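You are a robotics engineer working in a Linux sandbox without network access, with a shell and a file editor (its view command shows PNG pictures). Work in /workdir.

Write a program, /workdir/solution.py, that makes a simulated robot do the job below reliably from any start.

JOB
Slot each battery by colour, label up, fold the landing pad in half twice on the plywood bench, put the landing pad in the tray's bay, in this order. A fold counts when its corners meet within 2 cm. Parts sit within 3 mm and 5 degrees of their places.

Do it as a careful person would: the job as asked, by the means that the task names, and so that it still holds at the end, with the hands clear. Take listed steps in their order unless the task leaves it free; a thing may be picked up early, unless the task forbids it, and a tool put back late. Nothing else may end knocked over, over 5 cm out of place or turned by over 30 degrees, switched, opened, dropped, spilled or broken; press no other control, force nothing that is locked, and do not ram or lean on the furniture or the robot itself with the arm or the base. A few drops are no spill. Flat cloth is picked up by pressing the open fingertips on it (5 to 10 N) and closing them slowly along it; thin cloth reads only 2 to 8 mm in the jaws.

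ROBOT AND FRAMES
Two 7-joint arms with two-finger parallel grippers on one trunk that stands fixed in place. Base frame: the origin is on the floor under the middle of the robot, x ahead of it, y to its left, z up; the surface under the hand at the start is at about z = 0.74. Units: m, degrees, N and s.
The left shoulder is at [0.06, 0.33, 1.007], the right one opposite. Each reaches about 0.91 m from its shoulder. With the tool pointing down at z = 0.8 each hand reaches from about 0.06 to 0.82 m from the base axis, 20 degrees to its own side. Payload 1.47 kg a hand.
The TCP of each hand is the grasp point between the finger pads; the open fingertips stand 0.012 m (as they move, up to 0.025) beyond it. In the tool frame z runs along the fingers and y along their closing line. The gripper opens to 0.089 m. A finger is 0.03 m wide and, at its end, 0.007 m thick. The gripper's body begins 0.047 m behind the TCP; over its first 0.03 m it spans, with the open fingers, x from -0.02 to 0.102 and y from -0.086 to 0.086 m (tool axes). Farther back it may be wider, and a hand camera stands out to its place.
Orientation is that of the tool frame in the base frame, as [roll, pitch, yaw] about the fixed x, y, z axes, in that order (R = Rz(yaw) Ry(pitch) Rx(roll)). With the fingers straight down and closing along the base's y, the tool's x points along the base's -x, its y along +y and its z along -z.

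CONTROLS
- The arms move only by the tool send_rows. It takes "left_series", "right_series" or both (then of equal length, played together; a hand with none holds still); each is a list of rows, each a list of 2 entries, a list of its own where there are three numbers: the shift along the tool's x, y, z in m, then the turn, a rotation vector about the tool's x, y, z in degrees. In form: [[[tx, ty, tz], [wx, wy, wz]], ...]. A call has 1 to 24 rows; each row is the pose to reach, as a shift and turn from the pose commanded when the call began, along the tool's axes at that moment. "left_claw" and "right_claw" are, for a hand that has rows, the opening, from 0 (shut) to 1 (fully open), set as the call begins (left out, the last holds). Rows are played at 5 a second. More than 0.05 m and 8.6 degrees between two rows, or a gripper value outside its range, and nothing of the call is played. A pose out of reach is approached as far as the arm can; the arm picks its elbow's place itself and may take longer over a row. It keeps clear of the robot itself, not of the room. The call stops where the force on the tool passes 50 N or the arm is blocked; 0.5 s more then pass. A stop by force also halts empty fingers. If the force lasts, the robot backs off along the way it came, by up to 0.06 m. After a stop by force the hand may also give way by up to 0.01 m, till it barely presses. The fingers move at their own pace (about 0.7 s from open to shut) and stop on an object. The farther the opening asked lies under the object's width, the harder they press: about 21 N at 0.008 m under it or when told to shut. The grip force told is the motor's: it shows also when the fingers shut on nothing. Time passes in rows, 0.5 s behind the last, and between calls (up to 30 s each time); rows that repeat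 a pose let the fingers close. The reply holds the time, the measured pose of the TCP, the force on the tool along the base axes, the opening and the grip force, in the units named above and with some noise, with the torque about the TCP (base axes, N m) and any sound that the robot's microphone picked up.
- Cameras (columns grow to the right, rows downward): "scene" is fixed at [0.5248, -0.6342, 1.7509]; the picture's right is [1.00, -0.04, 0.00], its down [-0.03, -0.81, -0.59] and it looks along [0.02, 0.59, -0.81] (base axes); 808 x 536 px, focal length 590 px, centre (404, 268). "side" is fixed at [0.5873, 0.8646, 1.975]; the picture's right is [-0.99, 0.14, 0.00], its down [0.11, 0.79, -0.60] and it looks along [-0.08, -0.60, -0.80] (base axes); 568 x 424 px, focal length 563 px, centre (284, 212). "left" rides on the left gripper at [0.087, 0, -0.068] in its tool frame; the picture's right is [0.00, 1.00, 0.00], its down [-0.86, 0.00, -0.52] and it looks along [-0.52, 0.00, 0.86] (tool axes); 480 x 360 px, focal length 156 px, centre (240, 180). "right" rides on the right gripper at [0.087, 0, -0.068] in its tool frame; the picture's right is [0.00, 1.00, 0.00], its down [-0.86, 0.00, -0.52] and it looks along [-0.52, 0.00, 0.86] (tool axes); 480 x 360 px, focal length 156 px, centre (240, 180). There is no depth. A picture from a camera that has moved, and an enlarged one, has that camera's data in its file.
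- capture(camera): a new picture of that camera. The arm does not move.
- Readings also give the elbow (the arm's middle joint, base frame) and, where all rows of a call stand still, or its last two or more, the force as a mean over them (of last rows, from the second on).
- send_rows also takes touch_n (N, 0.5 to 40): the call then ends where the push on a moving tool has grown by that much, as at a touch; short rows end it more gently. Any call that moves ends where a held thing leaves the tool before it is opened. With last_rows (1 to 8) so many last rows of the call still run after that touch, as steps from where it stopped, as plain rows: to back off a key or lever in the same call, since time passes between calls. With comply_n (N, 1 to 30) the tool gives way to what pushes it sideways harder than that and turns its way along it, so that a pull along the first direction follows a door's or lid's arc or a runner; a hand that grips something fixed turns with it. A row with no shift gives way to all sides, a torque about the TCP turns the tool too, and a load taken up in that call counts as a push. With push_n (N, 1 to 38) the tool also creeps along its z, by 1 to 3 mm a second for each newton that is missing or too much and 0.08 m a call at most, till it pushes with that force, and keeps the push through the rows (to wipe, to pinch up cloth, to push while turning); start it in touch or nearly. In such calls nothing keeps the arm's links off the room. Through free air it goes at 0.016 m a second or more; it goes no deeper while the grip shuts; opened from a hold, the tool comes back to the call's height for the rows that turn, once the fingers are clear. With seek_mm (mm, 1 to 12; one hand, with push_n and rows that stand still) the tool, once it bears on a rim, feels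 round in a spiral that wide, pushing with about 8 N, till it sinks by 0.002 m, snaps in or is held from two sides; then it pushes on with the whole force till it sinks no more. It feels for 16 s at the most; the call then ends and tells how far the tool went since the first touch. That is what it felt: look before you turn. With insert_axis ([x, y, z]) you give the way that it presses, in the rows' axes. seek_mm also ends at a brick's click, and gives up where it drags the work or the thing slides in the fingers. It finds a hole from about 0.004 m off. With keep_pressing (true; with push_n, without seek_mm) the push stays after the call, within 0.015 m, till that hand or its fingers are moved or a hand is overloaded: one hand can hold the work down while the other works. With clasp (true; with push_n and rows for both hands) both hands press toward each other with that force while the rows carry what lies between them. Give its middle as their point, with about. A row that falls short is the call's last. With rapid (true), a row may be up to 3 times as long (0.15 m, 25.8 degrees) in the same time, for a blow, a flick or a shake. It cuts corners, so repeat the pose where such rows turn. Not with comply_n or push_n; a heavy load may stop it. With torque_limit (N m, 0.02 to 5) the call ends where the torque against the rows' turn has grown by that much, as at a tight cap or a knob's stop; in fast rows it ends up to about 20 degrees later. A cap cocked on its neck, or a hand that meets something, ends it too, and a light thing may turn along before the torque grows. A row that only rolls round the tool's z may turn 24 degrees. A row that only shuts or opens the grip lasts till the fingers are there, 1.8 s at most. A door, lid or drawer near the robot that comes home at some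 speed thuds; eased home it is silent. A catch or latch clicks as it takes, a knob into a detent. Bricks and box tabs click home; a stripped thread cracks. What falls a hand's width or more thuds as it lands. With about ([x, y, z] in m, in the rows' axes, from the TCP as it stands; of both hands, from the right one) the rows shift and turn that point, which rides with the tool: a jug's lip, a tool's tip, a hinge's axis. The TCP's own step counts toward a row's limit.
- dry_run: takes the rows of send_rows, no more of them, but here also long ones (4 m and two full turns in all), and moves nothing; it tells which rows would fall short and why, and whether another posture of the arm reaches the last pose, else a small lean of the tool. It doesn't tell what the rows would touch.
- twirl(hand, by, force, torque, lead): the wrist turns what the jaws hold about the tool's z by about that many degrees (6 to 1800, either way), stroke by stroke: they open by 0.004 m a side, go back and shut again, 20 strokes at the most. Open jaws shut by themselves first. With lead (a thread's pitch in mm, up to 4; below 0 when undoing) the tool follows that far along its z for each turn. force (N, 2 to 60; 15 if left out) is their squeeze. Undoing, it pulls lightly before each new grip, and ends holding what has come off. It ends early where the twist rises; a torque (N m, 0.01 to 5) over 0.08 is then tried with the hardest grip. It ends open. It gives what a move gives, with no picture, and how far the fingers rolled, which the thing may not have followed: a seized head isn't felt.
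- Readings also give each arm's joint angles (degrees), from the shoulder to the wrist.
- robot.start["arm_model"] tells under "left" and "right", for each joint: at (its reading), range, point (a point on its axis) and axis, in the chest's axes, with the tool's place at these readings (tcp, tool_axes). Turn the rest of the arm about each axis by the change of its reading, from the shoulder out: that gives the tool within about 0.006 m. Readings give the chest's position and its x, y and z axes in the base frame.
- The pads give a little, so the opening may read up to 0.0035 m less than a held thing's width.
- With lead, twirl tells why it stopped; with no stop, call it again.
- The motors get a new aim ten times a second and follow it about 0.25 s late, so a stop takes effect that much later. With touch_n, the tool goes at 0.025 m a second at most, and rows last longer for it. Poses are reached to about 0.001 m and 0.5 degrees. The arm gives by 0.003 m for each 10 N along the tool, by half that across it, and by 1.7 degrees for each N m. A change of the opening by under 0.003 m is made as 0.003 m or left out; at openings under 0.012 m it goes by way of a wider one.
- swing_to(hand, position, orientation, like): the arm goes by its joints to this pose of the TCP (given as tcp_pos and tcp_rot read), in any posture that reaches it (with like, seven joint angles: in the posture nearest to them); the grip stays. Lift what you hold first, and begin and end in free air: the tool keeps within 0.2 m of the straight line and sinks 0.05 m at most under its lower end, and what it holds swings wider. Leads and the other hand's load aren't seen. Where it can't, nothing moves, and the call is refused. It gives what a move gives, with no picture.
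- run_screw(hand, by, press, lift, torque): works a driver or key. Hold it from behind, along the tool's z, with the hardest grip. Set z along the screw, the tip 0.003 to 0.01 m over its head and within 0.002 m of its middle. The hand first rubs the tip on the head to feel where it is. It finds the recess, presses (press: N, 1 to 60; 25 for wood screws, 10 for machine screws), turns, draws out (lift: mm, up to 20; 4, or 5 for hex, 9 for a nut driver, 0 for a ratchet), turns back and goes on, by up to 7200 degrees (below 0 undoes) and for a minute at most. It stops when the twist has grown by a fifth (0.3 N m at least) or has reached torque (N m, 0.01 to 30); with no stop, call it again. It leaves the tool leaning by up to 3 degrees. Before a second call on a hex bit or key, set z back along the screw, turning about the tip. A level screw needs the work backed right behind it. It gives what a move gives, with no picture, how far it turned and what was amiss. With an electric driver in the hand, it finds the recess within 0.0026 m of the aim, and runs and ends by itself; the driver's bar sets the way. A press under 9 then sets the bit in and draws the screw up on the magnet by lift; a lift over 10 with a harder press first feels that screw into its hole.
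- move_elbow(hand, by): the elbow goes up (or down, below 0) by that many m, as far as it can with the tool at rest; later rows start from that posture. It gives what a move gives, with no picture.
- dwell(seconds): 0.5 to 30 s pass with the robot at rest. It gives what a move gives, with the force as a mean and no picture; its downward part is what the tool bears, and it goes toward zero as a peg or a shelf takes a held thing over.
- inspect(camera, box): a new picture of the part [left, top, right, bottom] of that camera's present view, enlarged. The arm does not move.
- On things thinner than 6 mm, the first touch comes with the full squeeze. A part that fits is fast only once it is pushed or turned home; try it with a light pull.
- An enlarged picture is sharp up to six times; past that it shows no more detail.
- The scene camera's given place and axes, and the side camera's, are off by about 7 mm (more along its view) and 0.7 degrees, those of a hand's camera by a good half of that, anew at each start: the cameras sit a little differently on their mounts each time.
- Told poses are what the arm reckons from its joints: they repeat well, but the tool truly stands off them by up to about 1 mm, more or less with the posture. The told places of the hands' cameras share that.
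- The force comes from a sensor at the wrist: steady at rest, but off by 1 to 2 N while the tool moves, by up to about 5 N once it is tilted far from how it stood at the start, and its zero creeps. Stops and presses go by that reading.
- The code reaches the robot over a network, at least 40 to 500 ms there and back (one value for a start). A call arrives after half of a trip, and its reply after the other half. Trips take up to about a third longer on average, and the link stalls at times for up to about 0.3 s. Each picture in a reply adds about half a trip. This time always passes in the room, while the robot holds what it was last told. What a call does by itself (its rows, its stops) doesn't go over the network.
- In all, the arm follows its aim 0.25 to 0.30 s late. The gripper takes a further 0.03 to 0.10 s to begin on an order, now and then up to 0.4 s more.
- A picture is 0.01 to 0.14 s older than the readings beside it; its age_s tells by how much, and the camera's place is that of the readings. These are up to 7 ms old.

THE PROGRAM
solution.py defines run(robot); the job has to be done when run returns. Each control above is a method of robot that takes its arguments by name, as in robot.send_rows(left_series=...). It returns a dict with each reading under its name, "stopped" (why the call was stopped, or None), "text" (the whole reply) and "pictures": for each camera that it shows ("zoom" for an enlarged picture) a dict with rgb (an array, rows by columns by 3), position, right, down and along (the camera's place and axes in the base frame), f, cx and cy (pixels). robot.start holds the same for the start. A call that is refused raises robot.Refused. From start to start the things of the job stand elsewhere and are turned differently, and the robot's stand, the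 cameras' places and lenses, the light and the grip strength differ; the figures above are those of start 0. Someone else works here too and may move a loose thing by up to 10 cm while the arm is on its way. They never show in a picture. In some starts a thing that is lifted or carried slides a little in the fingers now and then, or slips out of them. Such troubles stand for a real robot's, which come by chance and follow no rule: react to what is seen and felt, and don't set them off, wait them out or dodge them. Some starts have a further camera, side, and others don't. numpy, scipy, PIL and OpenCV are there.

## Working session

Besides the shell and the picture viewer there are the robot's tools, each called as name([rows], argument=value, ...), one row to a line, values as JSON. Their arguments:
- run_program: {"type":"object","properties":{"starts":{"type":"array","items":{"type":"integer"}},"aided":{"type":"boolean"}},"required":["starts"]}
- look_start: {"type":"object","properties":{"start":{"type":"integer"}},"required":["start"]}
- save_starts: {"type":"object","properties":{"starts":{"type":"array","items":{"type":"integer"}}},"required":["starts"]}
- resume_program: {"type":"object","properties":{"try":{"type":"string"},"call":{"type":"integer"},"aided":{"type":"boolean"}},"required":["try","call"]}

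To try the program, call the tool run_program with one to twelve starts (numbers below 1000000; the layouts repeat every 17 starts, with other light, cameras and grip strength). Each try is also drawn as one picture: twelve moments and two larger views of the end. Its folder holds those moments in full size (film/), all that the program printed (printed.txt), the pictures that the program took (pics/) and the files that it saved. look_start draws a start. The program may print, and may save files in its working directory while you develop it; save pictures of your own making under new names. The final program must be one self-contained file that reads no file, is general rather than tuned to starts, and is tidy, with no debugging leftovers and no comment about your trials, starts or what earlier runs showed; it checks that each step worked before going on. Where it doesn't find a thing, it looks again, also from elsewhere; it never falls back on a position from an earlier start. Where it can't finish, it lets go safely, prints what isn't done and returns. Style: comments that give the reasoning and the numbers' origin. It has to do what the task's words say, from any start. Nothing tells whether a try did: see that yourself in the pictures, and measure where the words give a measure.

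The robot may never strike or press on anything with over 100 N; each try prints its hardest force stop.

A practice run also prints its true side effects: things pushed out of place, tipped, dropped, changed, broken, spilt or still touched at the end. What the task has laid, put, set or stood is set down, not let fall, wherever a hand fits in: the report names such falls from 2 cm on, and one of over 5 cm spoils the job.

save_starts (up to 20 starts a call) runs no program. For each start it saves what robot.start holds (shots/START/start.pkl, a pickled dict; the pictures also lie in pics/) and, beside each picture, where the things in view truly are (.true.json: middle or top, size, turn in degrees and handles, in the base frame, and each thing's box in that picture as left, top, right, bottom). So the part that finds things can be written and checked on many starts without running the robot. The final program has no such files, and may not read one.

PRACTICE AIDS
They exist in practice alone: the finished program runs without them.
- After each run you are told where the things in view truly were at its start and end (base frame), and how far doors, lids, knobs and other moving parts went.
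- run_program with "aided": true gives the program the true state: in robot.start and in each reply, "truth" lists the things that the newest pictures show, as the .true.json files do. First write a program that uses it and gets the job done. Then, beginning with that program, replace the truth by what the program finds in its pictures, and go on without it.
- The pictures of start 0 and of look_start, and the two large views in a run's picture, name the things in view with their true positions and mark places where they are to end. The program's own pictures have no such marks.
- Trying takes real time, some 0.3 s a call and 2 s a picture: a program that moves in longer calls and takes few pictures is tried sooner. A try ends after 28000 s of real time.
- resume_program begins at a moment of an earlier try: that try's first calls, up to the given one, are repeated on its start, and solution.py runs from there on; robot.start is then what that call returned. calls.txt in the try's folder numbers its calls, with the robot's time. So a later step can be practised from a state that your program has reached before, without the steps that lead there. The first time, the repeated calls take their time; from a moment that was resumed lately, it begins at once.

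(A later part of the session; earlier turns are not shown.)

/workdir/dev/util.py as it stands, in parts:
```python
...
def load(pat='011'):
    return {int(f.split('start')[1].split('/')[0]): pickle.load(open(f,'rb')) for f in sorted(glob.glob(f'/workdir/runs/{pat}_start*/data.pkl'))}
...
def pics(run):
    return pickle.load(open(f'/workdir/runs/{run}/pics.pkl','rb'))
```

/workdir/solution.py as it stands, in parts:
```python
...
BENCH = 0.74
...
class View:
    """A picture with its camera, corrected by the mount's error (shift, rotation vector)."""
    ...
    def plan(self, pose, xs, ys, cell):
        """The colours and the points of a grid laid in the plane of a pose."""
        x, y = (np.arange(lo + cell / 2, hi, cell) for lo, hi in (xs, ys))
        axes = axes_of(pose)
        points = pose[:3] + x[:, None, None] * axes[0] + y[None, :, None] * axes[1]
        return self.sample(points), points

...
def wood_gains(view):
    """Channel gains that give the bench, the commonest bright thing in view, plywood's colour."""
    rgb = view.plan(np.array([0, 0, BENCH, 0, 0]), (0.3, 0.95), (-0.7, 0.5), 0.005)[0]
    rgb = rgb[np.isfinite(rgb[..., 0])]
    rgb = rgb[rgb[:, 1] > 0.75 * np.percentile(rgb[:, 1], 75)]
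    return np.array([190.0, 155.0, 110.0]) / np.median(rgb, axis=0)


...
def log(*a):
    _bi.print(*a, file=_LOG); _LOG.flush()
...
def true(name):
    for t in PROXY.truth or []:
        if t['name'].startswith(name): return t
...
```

```bash
cd /workdir && cat src/b_vision.py
```

```text
# ---------------------------------------------------------------- pictures

def axes_of(pose):
    """Rows x, y, z of a flat thing whose pose is (x, y, z, yaw, pitch)."""
    return Rotation.from_euler("ZY", pose[3:5], degrees=True).as_matrix().T


def point_on(pose, x, y=0.0, z=0.0):
    return pose[:3] + np.array([x, y, z]) @ axes_of(pose)


def wrapped(angle, period=360.0):
    return (angle + period / 2) % period - period / 2


class View:
    """A picture with its camera, corrected by the mount's error (shift, rotation vector)."""

    def __init__(self, picture, mount, gains):
        self.rgb = picture["rgb"].astype(np.float32) * np.float32(gains)
        self.f = picture["f"]
        self.centre = np.array([picture["cx"], picture["cy"]]) - 0.5
        self.told_place = np.array(picture["position"])
        self.told_axes = np.array([picture[name] for name in ("right", "down", "along")])
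        self.remount(mount)

    def remount(self, mount):
        self.mount = mount
        self.place = self.told_place + mount[:3] @ self.told_axes
        self.axes = Rotation.from_rotvec(-mount[3:], degrees=True).as_matrix() @ self.told_axes
        return self

    def project(self, points):
        d = (points - self.place) @ self.axes.T
        return self.centre + self.f * d[..., :2] / np.maximum(d[..., 2:], 1e-3)

    def on_plane(self, pixels, origin, normal):
        rays = (pixels - self.centre) / self.f @ self.axes[:2] + self.axes[2]
        return self.place + rays * ((origin - self.place) @ normal / (rays @ normal))[..., None]

    def sample(self, points):
        """Colours at a 2-D array of points; NaN outside the picture."""
        uv = self.project(points).astype(np.float32)
        return cv2.remap(self.rgb, uv[..., 0], uv[..., 1], cv2.INTER_LINEAR,
                         borderValue=(np.nan,) * 3)

    def plan(self, pose, xs, ys, cell):
        """The colours and the points of a grid laid in the plane of a pose."""
        x, y = (np.arange(lo + cell / 2, hi, cell) for lo, hi in (xs, ys))
        axes = axes_of(pose)
        points = pose[:3] + x[:, None, None] * axes[0] + y[None, :, None] * axes[1]
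        return self.sample(points), points

    def colour(self, pose, xs, ys):
        rgb = self.plan(pose, xs, ys, 0.001)[0].reshape(-1, 3)
        rgb = rgb[np.isfinite(rgb[:, 0])]
        return np.median(rgb, axis=0) if len(rgb) else np.ones(3)


def chroma(rgb):
    """Colour apart from brightness: (0, 0) for grey."""
    r, g, b = np.moveaxis(np.log(np.maximum(rgb, 4.0)), -1, 0)
    return np.stack([r - g, b - g], axis=-1)


def paint(rgb):
    """High on white, pink, green and blue, even in shadow; low on black and on yellow print."""
    r, g, b = np.moveaxis(rgb, -1, 0)
    return b + 2 * np.abs(r - 1.2 * g + 0.2 * b) + np.maximum(b - g, 0)


def wood_gains(view):
    """Channel gains that give the bench, the commonest bright thing in view, plywood's colour."""
    rgb = view.plan(np.array([0, 0, BENCH, 0, 0]), (0.3, 0.95), (-0.7, 0.5), 0.005)[0]
    rgb = rgb[np.isfinite(rgb[..., 0])]
    rgb = rgb[rgb[:, 1] > 0.75 * np.percentile(rgb[:, 1], 75)]
    return np.array([190.0, 155.0, 110.0]) / np.median(rgb, axis=0)


def slopes(image, faint):
    """Gradients scaled to unit length, so that glare and shadow don't matter, unless faint."""
    image = cv2.GaussianBlur(image, (0, 0), 0.6)
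    g = np.nan_to_num(np.dstack(np.gradient(image)))
    return (g / np.sqrt((g ** 2).sum(axis=2, keepdims=True) + faint ** 2)).astype(np.float32)


class Mark:
    """A flat pattern of known size: rectangles on a plain ground, each (x0, x1, y0, y1, shade).

    All of them make the template by which it is found; the sides of the first few, which are
    sharp, then give its pose to a fraction of a millimetre.
    """

    def __init__(self, ground, rectangles, sharp):
        self.ground, self.rectangles = ground, rectangles
        self.darker = ground[4] > rectangles[0][4]
        points, normals = [], []
        for x0, x1, y0, y1, _ in rectangles[:sharp]:
            for t in np.linspace(0.15, 0.85, 4):
                x, y = x0 + t * (x1 - x0), y0 + t * (y1 - y0)
                points += [(x0, y, 0), (x1, y, 0), (x, y0, 0), (x, y1, 0)]
                normals += [(-1, 0, 0), (1, 0, 0), (0, -1, 0), (0, 1, 0)]
        self.points, self.normals = np.array(points), np.array(normals, float)

    def template(self, cell):
        x0, x1, y0, y1, shade = self.ground
        x, y = (np.arange(lo + cell / 2, hi, cell) for lo, hi in ((x0, x1), (y0, y1)))
        image = np.full((len(x), len(y)), shade, np.float32)
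        for a, b, c, d, tone in self.rectangles:
            cover = np.outer(*(np.clip(np.minimum(t - lo, hi - t) / cell + 0.5, 0, 1)
                               for t, lo, hi in ((x, a, b), (y, c, d))))
            image += cover * (tone - image)
        g = np.dstack(np.gradient(image))
        return (g / np.linalg.norm(g, axis=2).sum()).astype(np.float32)

    def search(self, view, middle, radius, heights, yaws, cell=0.001, least=0.58):
        """Level poses, best first, at which the picture's slopes agree with the template's."""
        template, (x0, x1, y0, y1, _) = self.template(cell), self.ground
        found = []
        for z, yaw in product(heights, yaws):
            pose = np.r_[middle[:2], z, yaw, 0.0]
            rgb, points = view.plan(pose, (x0 - radius, x1 + radius),
                                    (y0 - radius, y1 + radius), cell)
            # The strongest channel is high for every paint, blue too, and low for black.
            score = cv2.matchTemplate(slopes(rgb.max(axis=2), 4.0), template, cv2.TM_CCORR)
            peaks = (score > least) & (score == cv2.dilate(score, np.ones((9, 9))))
            corner = np.array([x0 + cell / 2, y0 + cell / 2, 0]) @ axes_of(pose)
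            found += [(score[i, j], np.r_[points[i, j] - corner, yaw, 0.0])
                      for i, j in np.argwhere(peaks)]
        return [pose for _, pose in sorted(found, key=lambda hit: -hit[0])]

    def edges(self, view, pose, reach, cone=90):
        """Pixels of the steepest step within reach of each edge point, and which are real.

        Only points within cone degrees of straight below the camera count.
        """
        axes = axes_of(pose)
        points, normals = pose[:3] + self.points @ axes, self.normals @ axes
        across = np.linspace(-1.3, 1.3, 53) * reach
        lines = points[:, None] + across[None, :, None] * normals[:, None]
        along = np.cross(normals, axes[2])[:, None]
        profile = paint(np.mean([view.sample(lines + t * along)
                                 for t in np.linspace(-0.002, 0.002, 7)], axis=0))
        rays = view.place - points
        steep = rays[:, 2] > np.cos(np.radians(cone)) * np.linalg.norm(rays, axis=1)
        inside = np.isfinite(profile).all(axis=1) & steep
        profile = np.nan_to_num(profile) * (1 if self.darker else -1)
        slope = gaussian_filter1d(profile, 2.0, axis=1, order=1)
        row, best = np.arange(len(points)), slope[:, 6:-6].argmax(axis=1) + 6
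        a, b, c = (slope[row, best + k] for k in (-1, 0, 1))
        between = np.clip(0.5 * (a - c) / np.minimum(a - 2 * b + c, -1e-6), -1, 1)
        shift = across[best] + between * (across[1] - across[0])
        step = profile[row, best + 6] - profile[row, best - 6]
        return view.project(points + shift[:, None] * normals), inside & (step > 8)

    def solve(self, sightings, pose, free):
        """Least squares over the free ones of the pose's 5 and the mount's 6 numbers.

        Returns the pose, the mount, and how many edge points fit to 0.5 mm.
        """
        unit = np.r_[[0.004] * 3, 4.0, 4.0, [0.004] * 3, [0.4] * 3]
        first = np.r_[pose, sightings[0][0].mount]

        def state(step):
            x = first.copy()
            x[free] += step * unit[free]
            return x

        def misfit(step):
            x = state(step)
            axes, errors = axes_of(x), []
            for view, pixels, real in sightings:
                seen = (view.remount(x[5:]).on_plane(pixels, x[:3], axes[2]) - x[:3]) @ axes.T
                errors.append(((seen - self.points) * self.normals).sum(axis=1)[real])
            # The mount's error is about one unit in each number, which serves as its prior.
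            return np.r_[np.concatenate(errors) / 0.00025, x[5:] / unit[5:], 0.1 * step]

        step = np.zeros(len(free))
        for loss in ("soft_l1", "cauchy"):
            step = least_squares(misfit, step, loss=loss).x
        x = state(step)
        return x[:5], x[5:], int((np.abs(misfit(step)[:-6 - len(free)]) < 2).sum())

    def fit(self, view, pose, free=(0, 1, 3), reaches=(0.0025, 0.002, 0.0015), cone=90):
        """The refined pose, the number of edge points that bear it out, and those points."""
        for reach in reaches:
            sighting = (view, *self.edges(view, pose, reach, cone))
            pose, _, support = self.solve([sighting], pose, list(free))
        return pose, support, sighting


# Four bright strips on black foam; a black label with a line of yellow print on a bright pack.
STRIPS = Mark((-0.013, 0.06, -0.148, 0.148, 0.0),
              [(-0.0081, 0.0081, y - 0.0291, y + 0.0291, 1.0) for y in SLOT_Y], sharp=4)
YELLOW_PRINT = (-0.0166, 0.0166, -0.009, -0.0023)
LABEL = Mark((-0.035, 0.024, -0.0165, 0.0165, 1.0),
             [(-0.01923, 0.01923, -0.01382, 0.01382, 0.0), YELLOW_PRINT + (0.8,),
              (-0.0166, 0.0035, 0.004, 0.008, 0.4)], sharp=1)

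Pack = namedtuple("Pack", "label slot")


def middle_of(label):
    """The middle of a pack's top, from its label's pose."""
    return point_on(label, -LABEL_OFFSET)


def slot_for(rgb, strip_chromas):
    """The strip that has this colour. Glare pales a colour but keeps its hue."""
    c = chroma(rgb)
    errors = [np.linalg.norm(c - s * np.clip(c @ s / (s @ s + 1e-9), 0.3, 1.6))
              for s in strip_chromas]
    return int(np.argmin(errors))


def packs_in(view, middle, radius, strip_chromas, floors=(BENCH,)):
    """The packs that lie label up on one of the floors, within radius of a point."""
    packs = []
    for label in LABEL.search(view, middle, radius, np.add(floors, PACK[2]), range(0, 360, 8)):
        if any(np.linalg.norm(label[:2] - pack.label[:2]) < 0.03 for pack in packs):
            continue
        ink, black = (view.plan(label, YELLOW_PRINT[:2], ys, 0.001)[0].mean(axis=(0, 1))
                      for ys in (YELLOW_PRINT[2:], (0.0, 0.012)))
        body = view.colour(label, (-0.032, -0.022), (-0.012, 0.012))
        ink_yellow, black_yellow = (rgb[:2].min() - rgb[2] for rgb in (ink, black))
        if ink_yellow > black_yellow + 20 and black_yellow < 15 and black.max() < 0.8 * body.max():
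            packs.append(Pack(label, slot_for(body, strip_chromas)))
    return packs
```

```bash
cd /workdir && cat src/d_packs.py; cat dev/wrap.py dev/trace.py
```

```text
# ---------------------------------------------------------------- the packs

Tray = namedtuple("Tray", "pose chromas")
Grip = namedtuple("Grip", "hand pose width")

HOVER = BENCH + 0.11    # the fingertips clear a slotted pack by 4 cm; the camera sees 33 deg aslant
GRIP_BELOW_TOP = 0.016  # a slotted pack stands 19 mm out of the foam
CARRY_FLOOR = TRAY_RIM + 0.007   # a carried pack's underside: low, so that a slip does no harm
LANE_X = -0.075         # in the tray's frame: bare bench between the tray and the robot
# Places of the right camera, 0.3 m over the packs, that between them see all the bench aslant.
SURVEY = [(0.42, -0.03), (0.42, 0.17), (0.42, -0.3), (0.6, 0.05), (0.58, 0.22), (0.62, -0.25),
          (0.3, 0.0)]


def find_tray(arms):
    """Find the colour strips, and calibrate the right camera on them."""
    for xy in ((0.56, -0.25), (0.52, -0.45), (0.52, -0.05)):
        arms.swing("right", hand_pose(xy, 1.02, -180))
        hits = STRIPS.search(arms.look("right"), np.array(xy), 0.35, [FOAM], range(-42, 43, 3),
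                             cell=0.002)
        if not hits:
            continue
        stations = [camera_at(point_on(hits[0], *offset), yaw) for offset, yaw in (
            ((0, -0.06, 0.27), -270), ((0.02, 0, 0.19), -180), ((0.03, 0.15, 0.15), -90),
            ((0, 0.06, 0.27), -90))]
        pose = calibrate(arms, "right", STRIPS, hits[0], stations, (0.04, 0.16))
        if pose is not None:
            view = arms.look("right")
            return Tray(pose, [chroma(view.colour(pose, (-0.005, 0.005), (y - 0.02, y + 0.02)))
                               for y in SLOT_Y])
    raise Unfinished("I can't find the tray")


def survey(arms, tray, wanted, near=None):
    """Look from place after place till the wanted packs are seen: {slot: label pose}."""
    spots = SURVEY if near is None else [near[:2] + (-0.08, 0.12), near[:2] + (0.05, 0.15)] + SURVEY
    found = {}
    for x, y in spots:
        station = within_reach("right", camera_at(np.array([x, y, BENCH + 0.33]), -90))
        arms.travel("right", station, HOVER, opening=FULL_OPENING)
        view = arms.look("right")
        for pack in packs_in(view, view.place[:2] + (0.1, -0.08), 0.25, tray.chromas):
            found.setdefault(pack.slot, pack.label)
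        if set(wanted) <= set(found):
            break
    return {slot: found[slot] for slot in wanted if slot in found}


def calibrate_left(arms, labels):
    """Calibrate the left camera on the label that is nearest to it. True if that worked."""
    label = min(labels.values(), key=lambda pose: np.linalg.norm(pose[:2] - SHOULDER["left"]))
    stations = [camera_at(label[:3] + (-0.1, -0.04, 0.2), 90)]
    stations += [hand_pose(label, HOVER, yaw) for yaw in (90, 180, 270)]
    arms.park("right")
    done = calibrate(arms, "left", LABEL, label, stations, 0.05) is not None
    arms.park("left")
    return done


def outside(points, pose, xs, ys):
    """How far the nearest of some points lies outside a rectangle in the frame of a pose."""
    x, y, _ = ((points - pose[:3]) @ axes_of(np.r_[pose[:4], 0]).T).T
    return np.maximum(np.maximum(xs[0] - x, x - xs[1]), np.maximum(ys[0] - y, y - ys[1])).min()


def finger_room(grip, tray, others):
    """The gap between the open fingers (30 by 7 mm) and the tray or the other packs."""
    half = grip.width / 2 + 0.007
    corners = [(x, y, TIP) for x in (-0.015, 0, 0.015) for y in (-half - 0.007, -half, half, half + 0.007)]
    points = grip.pose[:3] + attitude(grip.pose).apply(corners)
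    gaps = [outside(points, np.r_[middle_of(label), label[3:]], (-0.031, 0.031), (-0.017, 0.017))
            for label in others]
    if grip.pose[2] - TIP < FOAM:
        gaps.append(outside(points, tray.pose, TRAY_X, TRAY_Y))
    return min(gaps, default=1.0)


def grips_on(label):
    """All grips on a pack. The first is the one for slotting: right hand, upright, across it.

    The others only serve to bring it nearer: by its ends, with the left hand, or leaning round
    the jaws' closing line, which keeps the pads flat on the pack and adds up to 0.14 m of reach.
    """
    top = middle_of(label)
    for lean, hand, turn in product((0, 20, 35), ("right", "left"), (0, 180, 90, 270)):
        yaw = 90 * SIDE[hand] + wrapped(label[3] - 90, 180) + SIDE[hand] * turn
        yaw = SIDE[hand] * (SIDE[hand] * yaw % 360)
        if abs(yaw) < 300:
            pose = hand_pose(top, 0, yaw, leaning(lean, yaw + 180))
            pose[:3] = top - (0, 0, GRIP_BELOW_TOP) - attitude(pose).apply([0, 0, TIP])
            yield Grip(hand, pose, PACK[0] if turn % 180 else PACK[1])


def choose_grip(label, tray, others):
    """The first grip within reach that has room for the fingers, and its place in that order."""
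    grips = [(rank, grip) for rank, grip in enumerate(grips_on(label))
             if overreach(grip.hand, grip.pose) < 0]
    if not grips:
        raise Unfinished("a pack lies out of reach")
    return max(grips, key=lambda item: (min(finger_room(item[1], tray, others), 0.001), -item[0]))


def look_closely(arms, tray, slot, label):
    """The label's exact pose, seen from the right hand hovering over it; None if it is gone."""
    yaw = -90 + wrapped(label[3] - 90, 180)
    station = hand_pose(middle_of(label), HOVER + label[2] - BENCH - PACK[2], yaw)
    if overreach("right", station) > 0:
        station = within_reach("right", hand_pose(station, station[2] + 0.03, -90))
    arms.travel("right", station, HOVER, opening=0.048)
    view = arms.look("right", label, 0.06)
    for pack in packs_in(view, label, 0.04, tray.chromas, (BENCH, POCKET_FLOOR, FOAM)):
        if pack.slot == slot:
            pose, support, _ = LABEL.fit(view, pack.label, (0, 1, 2, 3, 4))
            if abs(pose[2] - BENCH - PACK[2]) < 0.003:
                pose, support, _ = LABEL.fit(view, np.r_[pose[:2], BENCH + PACK[2], pose[3], 0])
            return pose if support >= 10 else None
    return None


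def take(arms, grip):
    """Lower the open fingers round a pack and shut them. True if they hold its width."""
    hand, above = grip.hand, at_height(grip.pose, grip.pose[2] + 0.03)
    arms.travel(hand, above, max(HOVER, above[2]), opening=grip.width + 0.014)
    if not arms.move(hand, grip.pose, grip.pose, touch_n=4):
        arms.set_opening(hand, 0)
        if abs(arms.width(hand) - grip.width) < 0.004:
            return True
    let_go(arms, hand, grip.width)
    return False


def let_go(arms, hand, width):
    arms.set_opening(hand, width + 0.011)
    arms.move(hand, at_height(arms.aims[hand], max(HOVER, arms.aims[hand][2] + 0.03)))


def set_down(arms, grip):
    """Lower the held pack till the bench takes it, and let go."""
    if arms.width(grip.hand) > 0.02:
        arms.move(grip.hand, at_height(arms.aims[grip.hand], BENCH + 0.035), step=0.005, touch_n=3)
    let_go(arms, grip.hand, grip.width)


def bring_nearer(arms, tray, grip, label):
    """Move a pack that is awkward to take onto the lane. Returns where it should be now."""
    spot = point_on(tray.pose, LANE_X - 0.02, TRAY_Y[1])
    if grip.hand == "left":
        spot[1] = max(spot[1], -0.15)
        arms.park("right")
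    if take(arms, grip):
        high = at_height(grip.pose, grip.pose[2] + POCKET_FLOOR + PACK[2] + 0.008 - (label[2] - PACK[2]))
        there = high + np.r_[spot[:2] - middle_of(label)[:2], np.zeros(4)]
        arms.move(grip.hand, high, np.r_[there[0], high[1:]], there, step=0.03)
        label = label + np.r_[arms.pose(grip.hand)[:2] - grip.pose[:2], np.zeros(3)]
        label[2] = BENCH + PACK[2]
        set_down(arms, grip)
    if grip.hand == "left":
        arms.park("left")
    return label


def seated(tray_pose, slot, floor=POCKET_FLOOR):
    """The label's pose when the pack is on this floor at its pocket, readable from the robot."""
    pocket = point_on(tray_pose, POCKET_X, SLOT_Y[slot] - LABEL_OFFSET)
    return np.r_[pocket[:2], floor + PACK[2], tray_pose[3] - 90, 0]


class Held:
    """A pack in the right hand. The jaws square and centre it; the hover told the rest."""

    def __init__(self, arms, label):
        self.arms, pose = arms, arms.pose("right")
        self.turn = round((label[3] - pose[3]) / 180) * 180
        self.offset = attitude(pose).inv().apply(label[:3] - pose[:3]) * (1, 0, 1)

    def label(self):
        pose = self.arms.pose("right")
        return np.r_[pose[:3] + attitude(pose).apply(self.offset), pose[3] + self.turn, 0]

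    def hand_for(self, label):
        pose = hand_pose(label, label[2], (label[3] - self.turn) % 360 - 360)
        pose[:3] -= attitude(pose).apply(self.offset)
        return pose

    def look(self):
        """A view of the pack and what is below it; None if it has slid or is gone."""
        if self.arms.width("right") < 0.02:
            return None
        expected = self.label()
        view = self.arms.look("right", expected, 0.06)
        seen, support, _ = LABEL.fit(view, expected, (0, 1), (0.003, 0.002, 0.0015))
        along, across, _ = attitude(self.arms.pose("right")).inv().apply(seen[:3] - expected[:3])
        if support < 8 or abs(along) > 0.0015 or abs(across) > 0.002:
            return None
        # Sideways it can't have moved: that is the camera's own error, which the strips share.
        self.offset[1] += across
        return view


def carry_and_insert(arms, tray, slot, held):
    """Carry the held pack along the lane and lower it into its pocket. True if it went in."""
    over = held.hand_for(seated(tray.pose, slot, CARRY_FLOOR))
    lane = hand_pose(point_on(tray.pose, LANE_X, SLOT_Y[slot]), over[2], over[3])
    start = at_height(arms.aims["right"], max(over[2], arms.aims["right"][2] + 0.02))
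    corner = hand_pose((lane[0], start[1]), start[2], lane[3])
    if arms.move("right", start, corner, lane, step=0.03) or held.look() is None:
        return False
    top = held.hand_for(seated(tray.pose, slot, FOAM + 0.005))
    stopped = arms.move("right", over, top, step=0.03)
    for _ in range(3):
        view = None if stopped else held.look()
        if view is None:
            break
        # Strips seen more aslant than 42 degrees are partly behind the fingers.
        pose, support, _ = STRIPS.fit(view, tray.pose, (0, 1), cone=42)
        if support < 5:
            break
        top = held.hand_for(seated(pose, slot, FOAM + 0.005))
        bottom = held.hand_for(seated(pose, slot))
        arms.move("right", top, top)
        arms.move("right", at_height(bottom, bottom[2] - 0.003), step=0.003, touch_n=3)
        if arms.pose("right")[2] < bottom[2] + 0.004:
            let_go(arms, "right", PACK[1])
            return True
        stopped = arms.move("right", top)
    if arms.width("right") > 0.02:
        high = over[2] + 0.015
        arms.move("right", at_height(arms.aims["right"], high), at_height(lane, high), step=0.03)
    return False


def is_slotted(tray, slot, label):
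    """Within 2.5 mm and 4 degrees of its place, a little inside what the job allows."""
    goal = seated(tray.pose, slot)
    return (label is not None and abs(wrapped(label[3] - goal[3], 180)) < 4 and abs(label[4]) < 4
            and np.abs(middle_of(label) - middle_of(goal)).max() < 0.0025)


def refind_tray(arms, tray):
    """The tray as it stands now: it is light, and a touch can shift it."""
    arms.travel("right", camera_at(point_on(tray.pose, -0.02, 0.1, 0.22), -90), HOVER)
    view = arms.look("right", tray.pose, (0.1, 0.2))
    hits = STRIPS.search(view, tray.pose, 0.12, [FOAM], tray.pose[3] + np.arange(-30, 31, 2),
                         cell=0.0015)
    return tray._replace(pose=STRIPS.fit(view, hits[0])[0]) if hits else find_tray(arms)


def slot_one(arms, tray, slot, labels):
    """One try at one pack. Updates labels with where it was last seen; True once it is in."""
    label = look_closely(arms, tray, slot, labels[slot])
    if label is None:
        labels.update(survey(arms, tray, [slot], labels[slot]))
        return False
    labels[slot] = label
    if is_slotted(tray, slot, label):
        return True
    rank, grip = choose_grip(label, tray, [labels[k] for k in labels if k != slot])
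    if rank > 0 or abs(label[4]) > 2:
        labels[slot] = bring_nearer(arms, tray, grip, label)
    elif take(arms, grip):
        held = Held(arms, label)
        if carry_and_insert(arms, tray, slot, held):
            labels[slot] = seated(tray.pose, slot)
            return is_slotted(tray, slot, look_closely(arms, tray, slot, labels[slot]))
        labels[slot] = np.r_[held.label()[:2], BENCH + PACK[2], held.label()[3:]]
        set_down(arms, grip)
    return False


def slot_packs(arms, tray):
    """Slot all four packs, the nearest first so that none is carried over another."""
    slots = range(len(SLOT_Y))
    for _ in range(3):
        labels = survey(arms, tray, slots)
        if labels and calibrate_left(arms, labels):
            break
    else:
        raise Unfinished("I can't make out the packs")
    todo = list(slots)
    for _ in range(30):
        if not todo:
            return tray
        labels.update(survey(arms, tray, [k for k in todo if k not in labels]) if set(todo) - set(labels) else {})
        seen = [k for k in todo if k in labels]
        if not seen:
            break
        slot = min(seen, key=lambda k: labels[k][0])
        if slot_one(arms, tray, slot, labels):
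            todo.remove(slot)
        else:
            tray = refind_tray(arms, tray)
    raise Unfinished(f"{len(todo)} of the packs aren't in their slots")




# ======================= dev wrapper (not part of the final program)
import pickle as _pk, traceback as _tb, builtins as _bi
np.set_printoptions(precision=4, suppress=True, linewidth=220)
_LOG = open('log.txt', 'w')
def log(*a):
    _bi.print(*a, file=_LOG); _LOG.flush()
class _Proxy:
    def __init__(s, robot):
        s._r = robot; s.start = dict(robot.start); s.Refused = robot.Refused; s.n = 0; s.pics = {}; s.truth = robot.start.get('truth')
    def __getattr__(s, name):
        def call(**kw):
            import sys
            f = sys._getframe(1); chain = []
            while f and f.f_code.co_name != 'run' and len(chain) < 8:
                chain.append(f.f_code.co_name); f = f.f_back
            r = getattr(s._r, name)(**kw); s.n += 1
            if 'truth' in r: s.truth = r['truth']
            where = '<'.join(c for c in chain if c not in ('play', 'go', 'move', 'travel', 'w', 'slot_one', 'slot_packs'))
            if r.get('pictures'):
                for k, p in r['pictures'].items(): s.pics[s.n] = dict(pic=p, cam=kw.get('camera'), truth=r.get('truth'), where=where)
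                log(f'#{s.n} {name} {kw} [{where}]')
            elif 'time_s' in r:
                hs = [h for h in ('left', 'right') if h+'_series' in kw or kw.get('hand') == h]
                opt = {k: (round(v, 2) if isinstance(v, float) else v) for k, v in kw.items() if not k.endswith('series') and k not in ('like', 'position', 'orientation', 'hand')}
                log(f"#{s.n} {r['time_s']} {name if name != 'send_rows' else ''} [{where}] {opt}", *[f"{h[0]}: {r[h+'_tcp_pos']} {r[h+'_tcp_rot']} F{r[h+'_ft_force']} w{r[h+'_grip_width']}/{r[h+'_finger_force']}" for h in hs], ('STOP ' + str(r['stopped'])[11:75]) if r['stopped'] else '', r.get('sound', '') or '')
                if 'sound' in r['text']: log('      SOUND', [t for t in r['text'].split(chr(10)) if 'sound' in t])
            return r
        return call
def true(name):
    for t in PROXY.truth or []:
        if t['name'].startswith(name): return t
_run = run
def run(robot):
    global PROXY
    PROXY = _Proxy(robot)
    try:
        (DEV if 'DEV' in globals() else _run)(PROXY)
    except BaseException:
        log(_tb.format_exc()); _bi.print(_tb.format_exc()[-150:])
    finally:
        _pk.dump(PROXY.pics, open('pics.pkl', 'wb'))
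def _short(v):
    if isinstance(v, View): return 'View'
    if isinstance(v, np.ndarray): return str(v) if v.size < 30 else f'arr{v.shape}'
    if isinstance(v, (Arms,)): return ''
    if isinstance(v, dict): return '{'+', '.join(f'{k}: {_short(x)}' for k, x in v.items())+'}'
    if type(v).__name__ == 'Tray': return 'Tray'+_short(v.pose)
    if isinstance(v, (list, tuple)): return '('+', '.join(_short(x) for x in v[:8])+')'
    if isinstance(v, float): return f'{v:.4f}'
    return str(v)[:80]
def _trace(name, owner=None):
    g = globals()
    if owner is None and name not in g: return
    f = getattr(owner, name) if owner else g[name]
    def w(*a, **k):
        r = f(*a, **k); log('  >>', name, _short(r)); return r
    w.__name__ = name
    setattr(owner, name, w) if owner else g.__setitem__(name, w)
for _n in TRACE if 'TRACE' in globals() else ('find_tray survey calibrate look_closely choose_grip take bring_nearer carry_and_insert is_slotted refind_tray'.split()): _trace(_n)
if 'TRACE' not in globals():
    _fit = Mark.fit
    def _fit2(self, view, pose, *a, **k):
        r = _fit(self, view, pose, *a, **k); log('     fit', 'L' if self is LABEL else 'S', (r[0]-pose)*[1e3,1e3,1e3,1,1], r[1]); return r
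    Mark.fit = _fit2
```

View /workdir/start0/pics/000_scene.png

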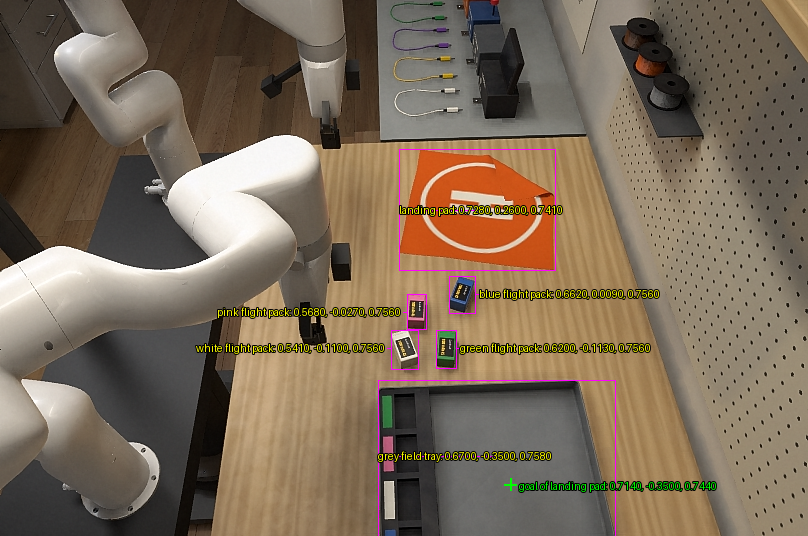

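```bash
cd /workdir && cat dev/util.py dev/show.py | head -60; cat > /tmp/edge.py <<'EOF'
import sys, pickle, glob
sys.path.insert(0,'/workdir')
from solution import *
def near_edge(view):
    xs, cell = (0.12, 0.42), 0.004
    y = view.place[1]
    rgb = view.plan(np.array([0, 0, BENCH, 0, 0]), xs, (y - 0.18, y + 0.06), cell)[0]
    step = np.nanmedian(np.gradient(np.log(rgb[..., 1] + 10), axis=0), axis=1)
    return xs[0] + cell * (0.5 + np.nanargmax(step)), np.sort(np.nan_to_num(step))[::-1][:6].round(2), rgb
ims=[]
for d in sorted(glob.glob('/workdir/runs/014_start*')):
    P = pickle.load(open(d+'/pics.pkl','rb'))
    g=None
    for n,p in P.items():
        if p['cam']=='right' and g is None: g = wood_gains(View(p['pic'], np.zeros(6), np.ones(3)))
        if p['where'].startswith('look<survey'):
            e = near_edge(View(p['pic'], np.zeros(6), g)); print(d[-8:], n, np.round(p['pic']['position'],2), e[0].round(3), e[1]); ims.append(p['pic']['rgb']); break
import PIL.Image as I
I.fromarray(np.vstack([np.hstack(ims[:3]), np.hstack(ims[3:6])])).save('/tmp/a.png')
EOF
cd /tmp && python /tmp/edge.py
```

```text
import pickle, glob, numpy as np, cv2
np.set_printoptions(precision=4, suppress=True, linewidth=200)
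def load(pat='011'):
    return {int(f.split('start')[1].split('/')[0]): pickle.load(open(f,'rb')) for f in sorted(glob.glob(f'/workdir/runs/{pat}_start*/data.pkl'))}
def truth(D, name):
    for T in [D['start']['truth']]+[d['truth'] for d in D['data']]:
        for t in T:
            if t['name']==name: return t
def grid(ims, cols, out='/tmp/a.png', w=None):
    ims=[np.dstack([i]*3) if i.ndim==2 else i for i in ims]
    ims=[np.clip(i,0,255).astype(np.uint8) for i in ims]
    if w: ims=[cv2.resize(i,(w,int(i.shape[0]*w/i.shape[1])),interpolation=cv2.INTER_AREA) for i in ims]
    h=max(i.shape[0] for i in ims); w=max(i.shape[1] for i in ims)
    M=np.zeros((h*((len(ims)+cols-1)//cols), w*cols,3),np.uint8)
    for k,i in enumerate(ims): M[k//cols*h:k//cols*h+i.shape[0], k%cols*w:k%cols*w+i.shape[1]]=i
    cv2.imwrite(out, M[...,::-1])
def pics(run):
    return pickle.load(open(f'/workdir/runs/{run}/pics.pkl','rb'))
import sys; sys.path.insert(0,'/workdir/dev')
from util import *
# show.py cols run:n,n,n run:n ...
ims=[]
for a in sys.argv[2:]:
    r,ns=a.split(':'); P=pickle.load(open(f'/workdir/runs/{r}/pics.pkl','rb'))
    for n in (sorted(P) if ns=='all' else map(int,ns.split(','))):
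        im=P[n]['pic']['rgb'].copy(); im=cv2.resize(im,(480,int(480*im.shape[0]/im.shape[1])),interpolation=cv2.INTER_AREA); cv2.putText(im,f'{r} #{n}',(3,14),0,0.45,(0,255,255)); ims.append(im)
grid(ims,int(sys.argv[1]))
4_start1 18 [ 0.42 -0.03  1.07] 0.198 [0.68 0.41 0.36 0.31 0.15 0.12]
_start11 18 [ 0.42 -0.03  1.07] 0.202 [0.64 0.46 0.41 0.37 0.13 0.07]
_start12 18 [ 0.42 -0.03  1.07] 0.202 [0.6  0.47 0.34 0.31 0.15 0.1 ]
_start13 18 [ 0.42 -0.03  1.07] 0.206 [0.57 0.51 0.38 0.36 0.18 0.12]
4_start2 18 [ 0.42 -0.03  1.07] 0.198 [0.55 0.4  0.37 0.35 0.17 0.11]
4_start4 18 [ 0.42 -0.03  1.07] 0.21 [0.61 0.5  0.42 0.37 0.17 0.08]
4_start6 18 [ 0.42 -0.03  1.07] 0.202 [0.67 0.44 0.36 0.36 0.21 0.09]
4_start9 18 [ 0.42 -0.03  1.07] 0.202 [0.62 0.46 0.42 0.32 0.09 0.08]
```

View /tmp/a.png

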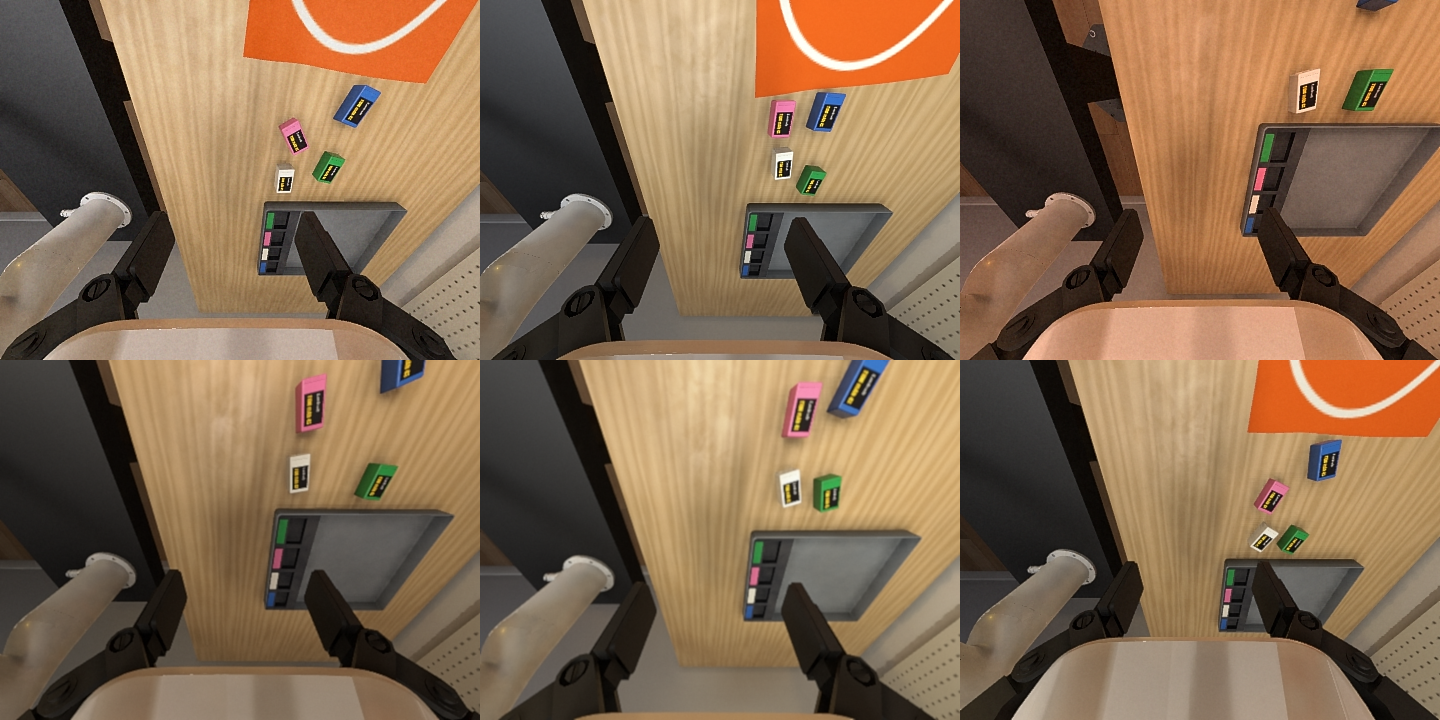

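```bash
cd /tmp && cat > /tmp/edge.py <<'EOF'
import sys, pickle, glob
sys.path.insert(0,'/workdir')
from solution import *
def near_edge(view):
    y = view.place[1]
    rgb, points = view.plan(np.array([0, 0, BENCH, 0, 0]), (0.12, 0.42), (y - 0.18, y + 0.06), 0.004)
    profile = np.nanmedian(rgb[..., 1], axis=1)
    dark = np.flatnonzero(profile < 0.65 * np.nanmedian(profile[-25:]))
    return points[dark.max(initial=0), 0, 0], profile[15:50:2].round()
for d in sorted(glob.glob('/workdir/runs/014_start*')):
    P = pickle.load(open(d+'/pics.pkl','rb'))
    g=None
    for n,p in P.items():
        if p['cam']=='right' and g is None: g = wood_gains(View(p['pic'], np.zeros(6), np.ones(3)))
        if p['where'].startswith('look<survey'):
            e = near_edge(View(p['pic'], np.zeros(6), g)); print(d[-8:], n, e[0].round(3), e[1]); break
EOF
python /tmp/edge.py; cd /workdir; python - <<'EOF'
import json,glob
for s in range(17):
    fs=glob.glob(f'shots/{s}/*scene.true.json')+glob.glob(f'pics/*start{s}_*scene.true.json')
    if not fs: print(s,'none'); continue
    T=json.load(open(fs[0])); T=T if isinstance(T,list) else T.get('things',T)
    g=lambda n:[t for t in T if t['name'].startswith(n)][0]
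    print(s, g('grey')['centre'], g('grey').get('turn'), g('landing')['centre'])
EOF
```

```text
4_start1 18 0.214 [ 11.  12.  40.  69.  76. 152. 160. 159. 158. 161. 151. 163. 154. 157. 161. 161. 150. 154.]
_start11 18 0.218 [ 11.  11.   9.  56.  57. 149. 147. 154. 141. 153. 151. 150. 153. 144. 151. 158. 154. 142.]
_start12 18 0.266 [ 11.  11.  10.  57.  50.  58.  56.  56.  52.  57.  54. 104. 147. 142. 140. 135. 141. 144.]
_start13 18 0.222 [  8.   8.   8.  13.  43.  43. 141. 146. 135. 149. 137. 137. 151. 143. 151. 154. 144. 138.]
4_start2 18 0.214 [ 13.  13.  21.  62.  77. 178. 187. 177. 185. 188. 178. 190. 181. 186. 191. 186. 179. 184.]
4_start4 18 0.226 [ 10.  10.  10.   8.  48.  49. 151. 155. 159. 152. 161. 152. 163. 155. 158. 163. 164. 150.]
4_start6 18 0.218 [ 11.  11.   9.  64.  63. 172. 171. 177. 164. 175. 174. 174. 174. 169. 177. 180. 175. 163.]
4_start9 18 0.218 [ 11.  10.  10.  61.  61. 131. 158. 163. 152. 164. 165. 159. 161. 157. 165. 167. 162. 151.]
0 none
1 none
2 none
3 none
4 none
5 none
6 none
7 none
8 none
9 none
10 none
11 none
12 none
13 none
14 none
15 none
16 none
```

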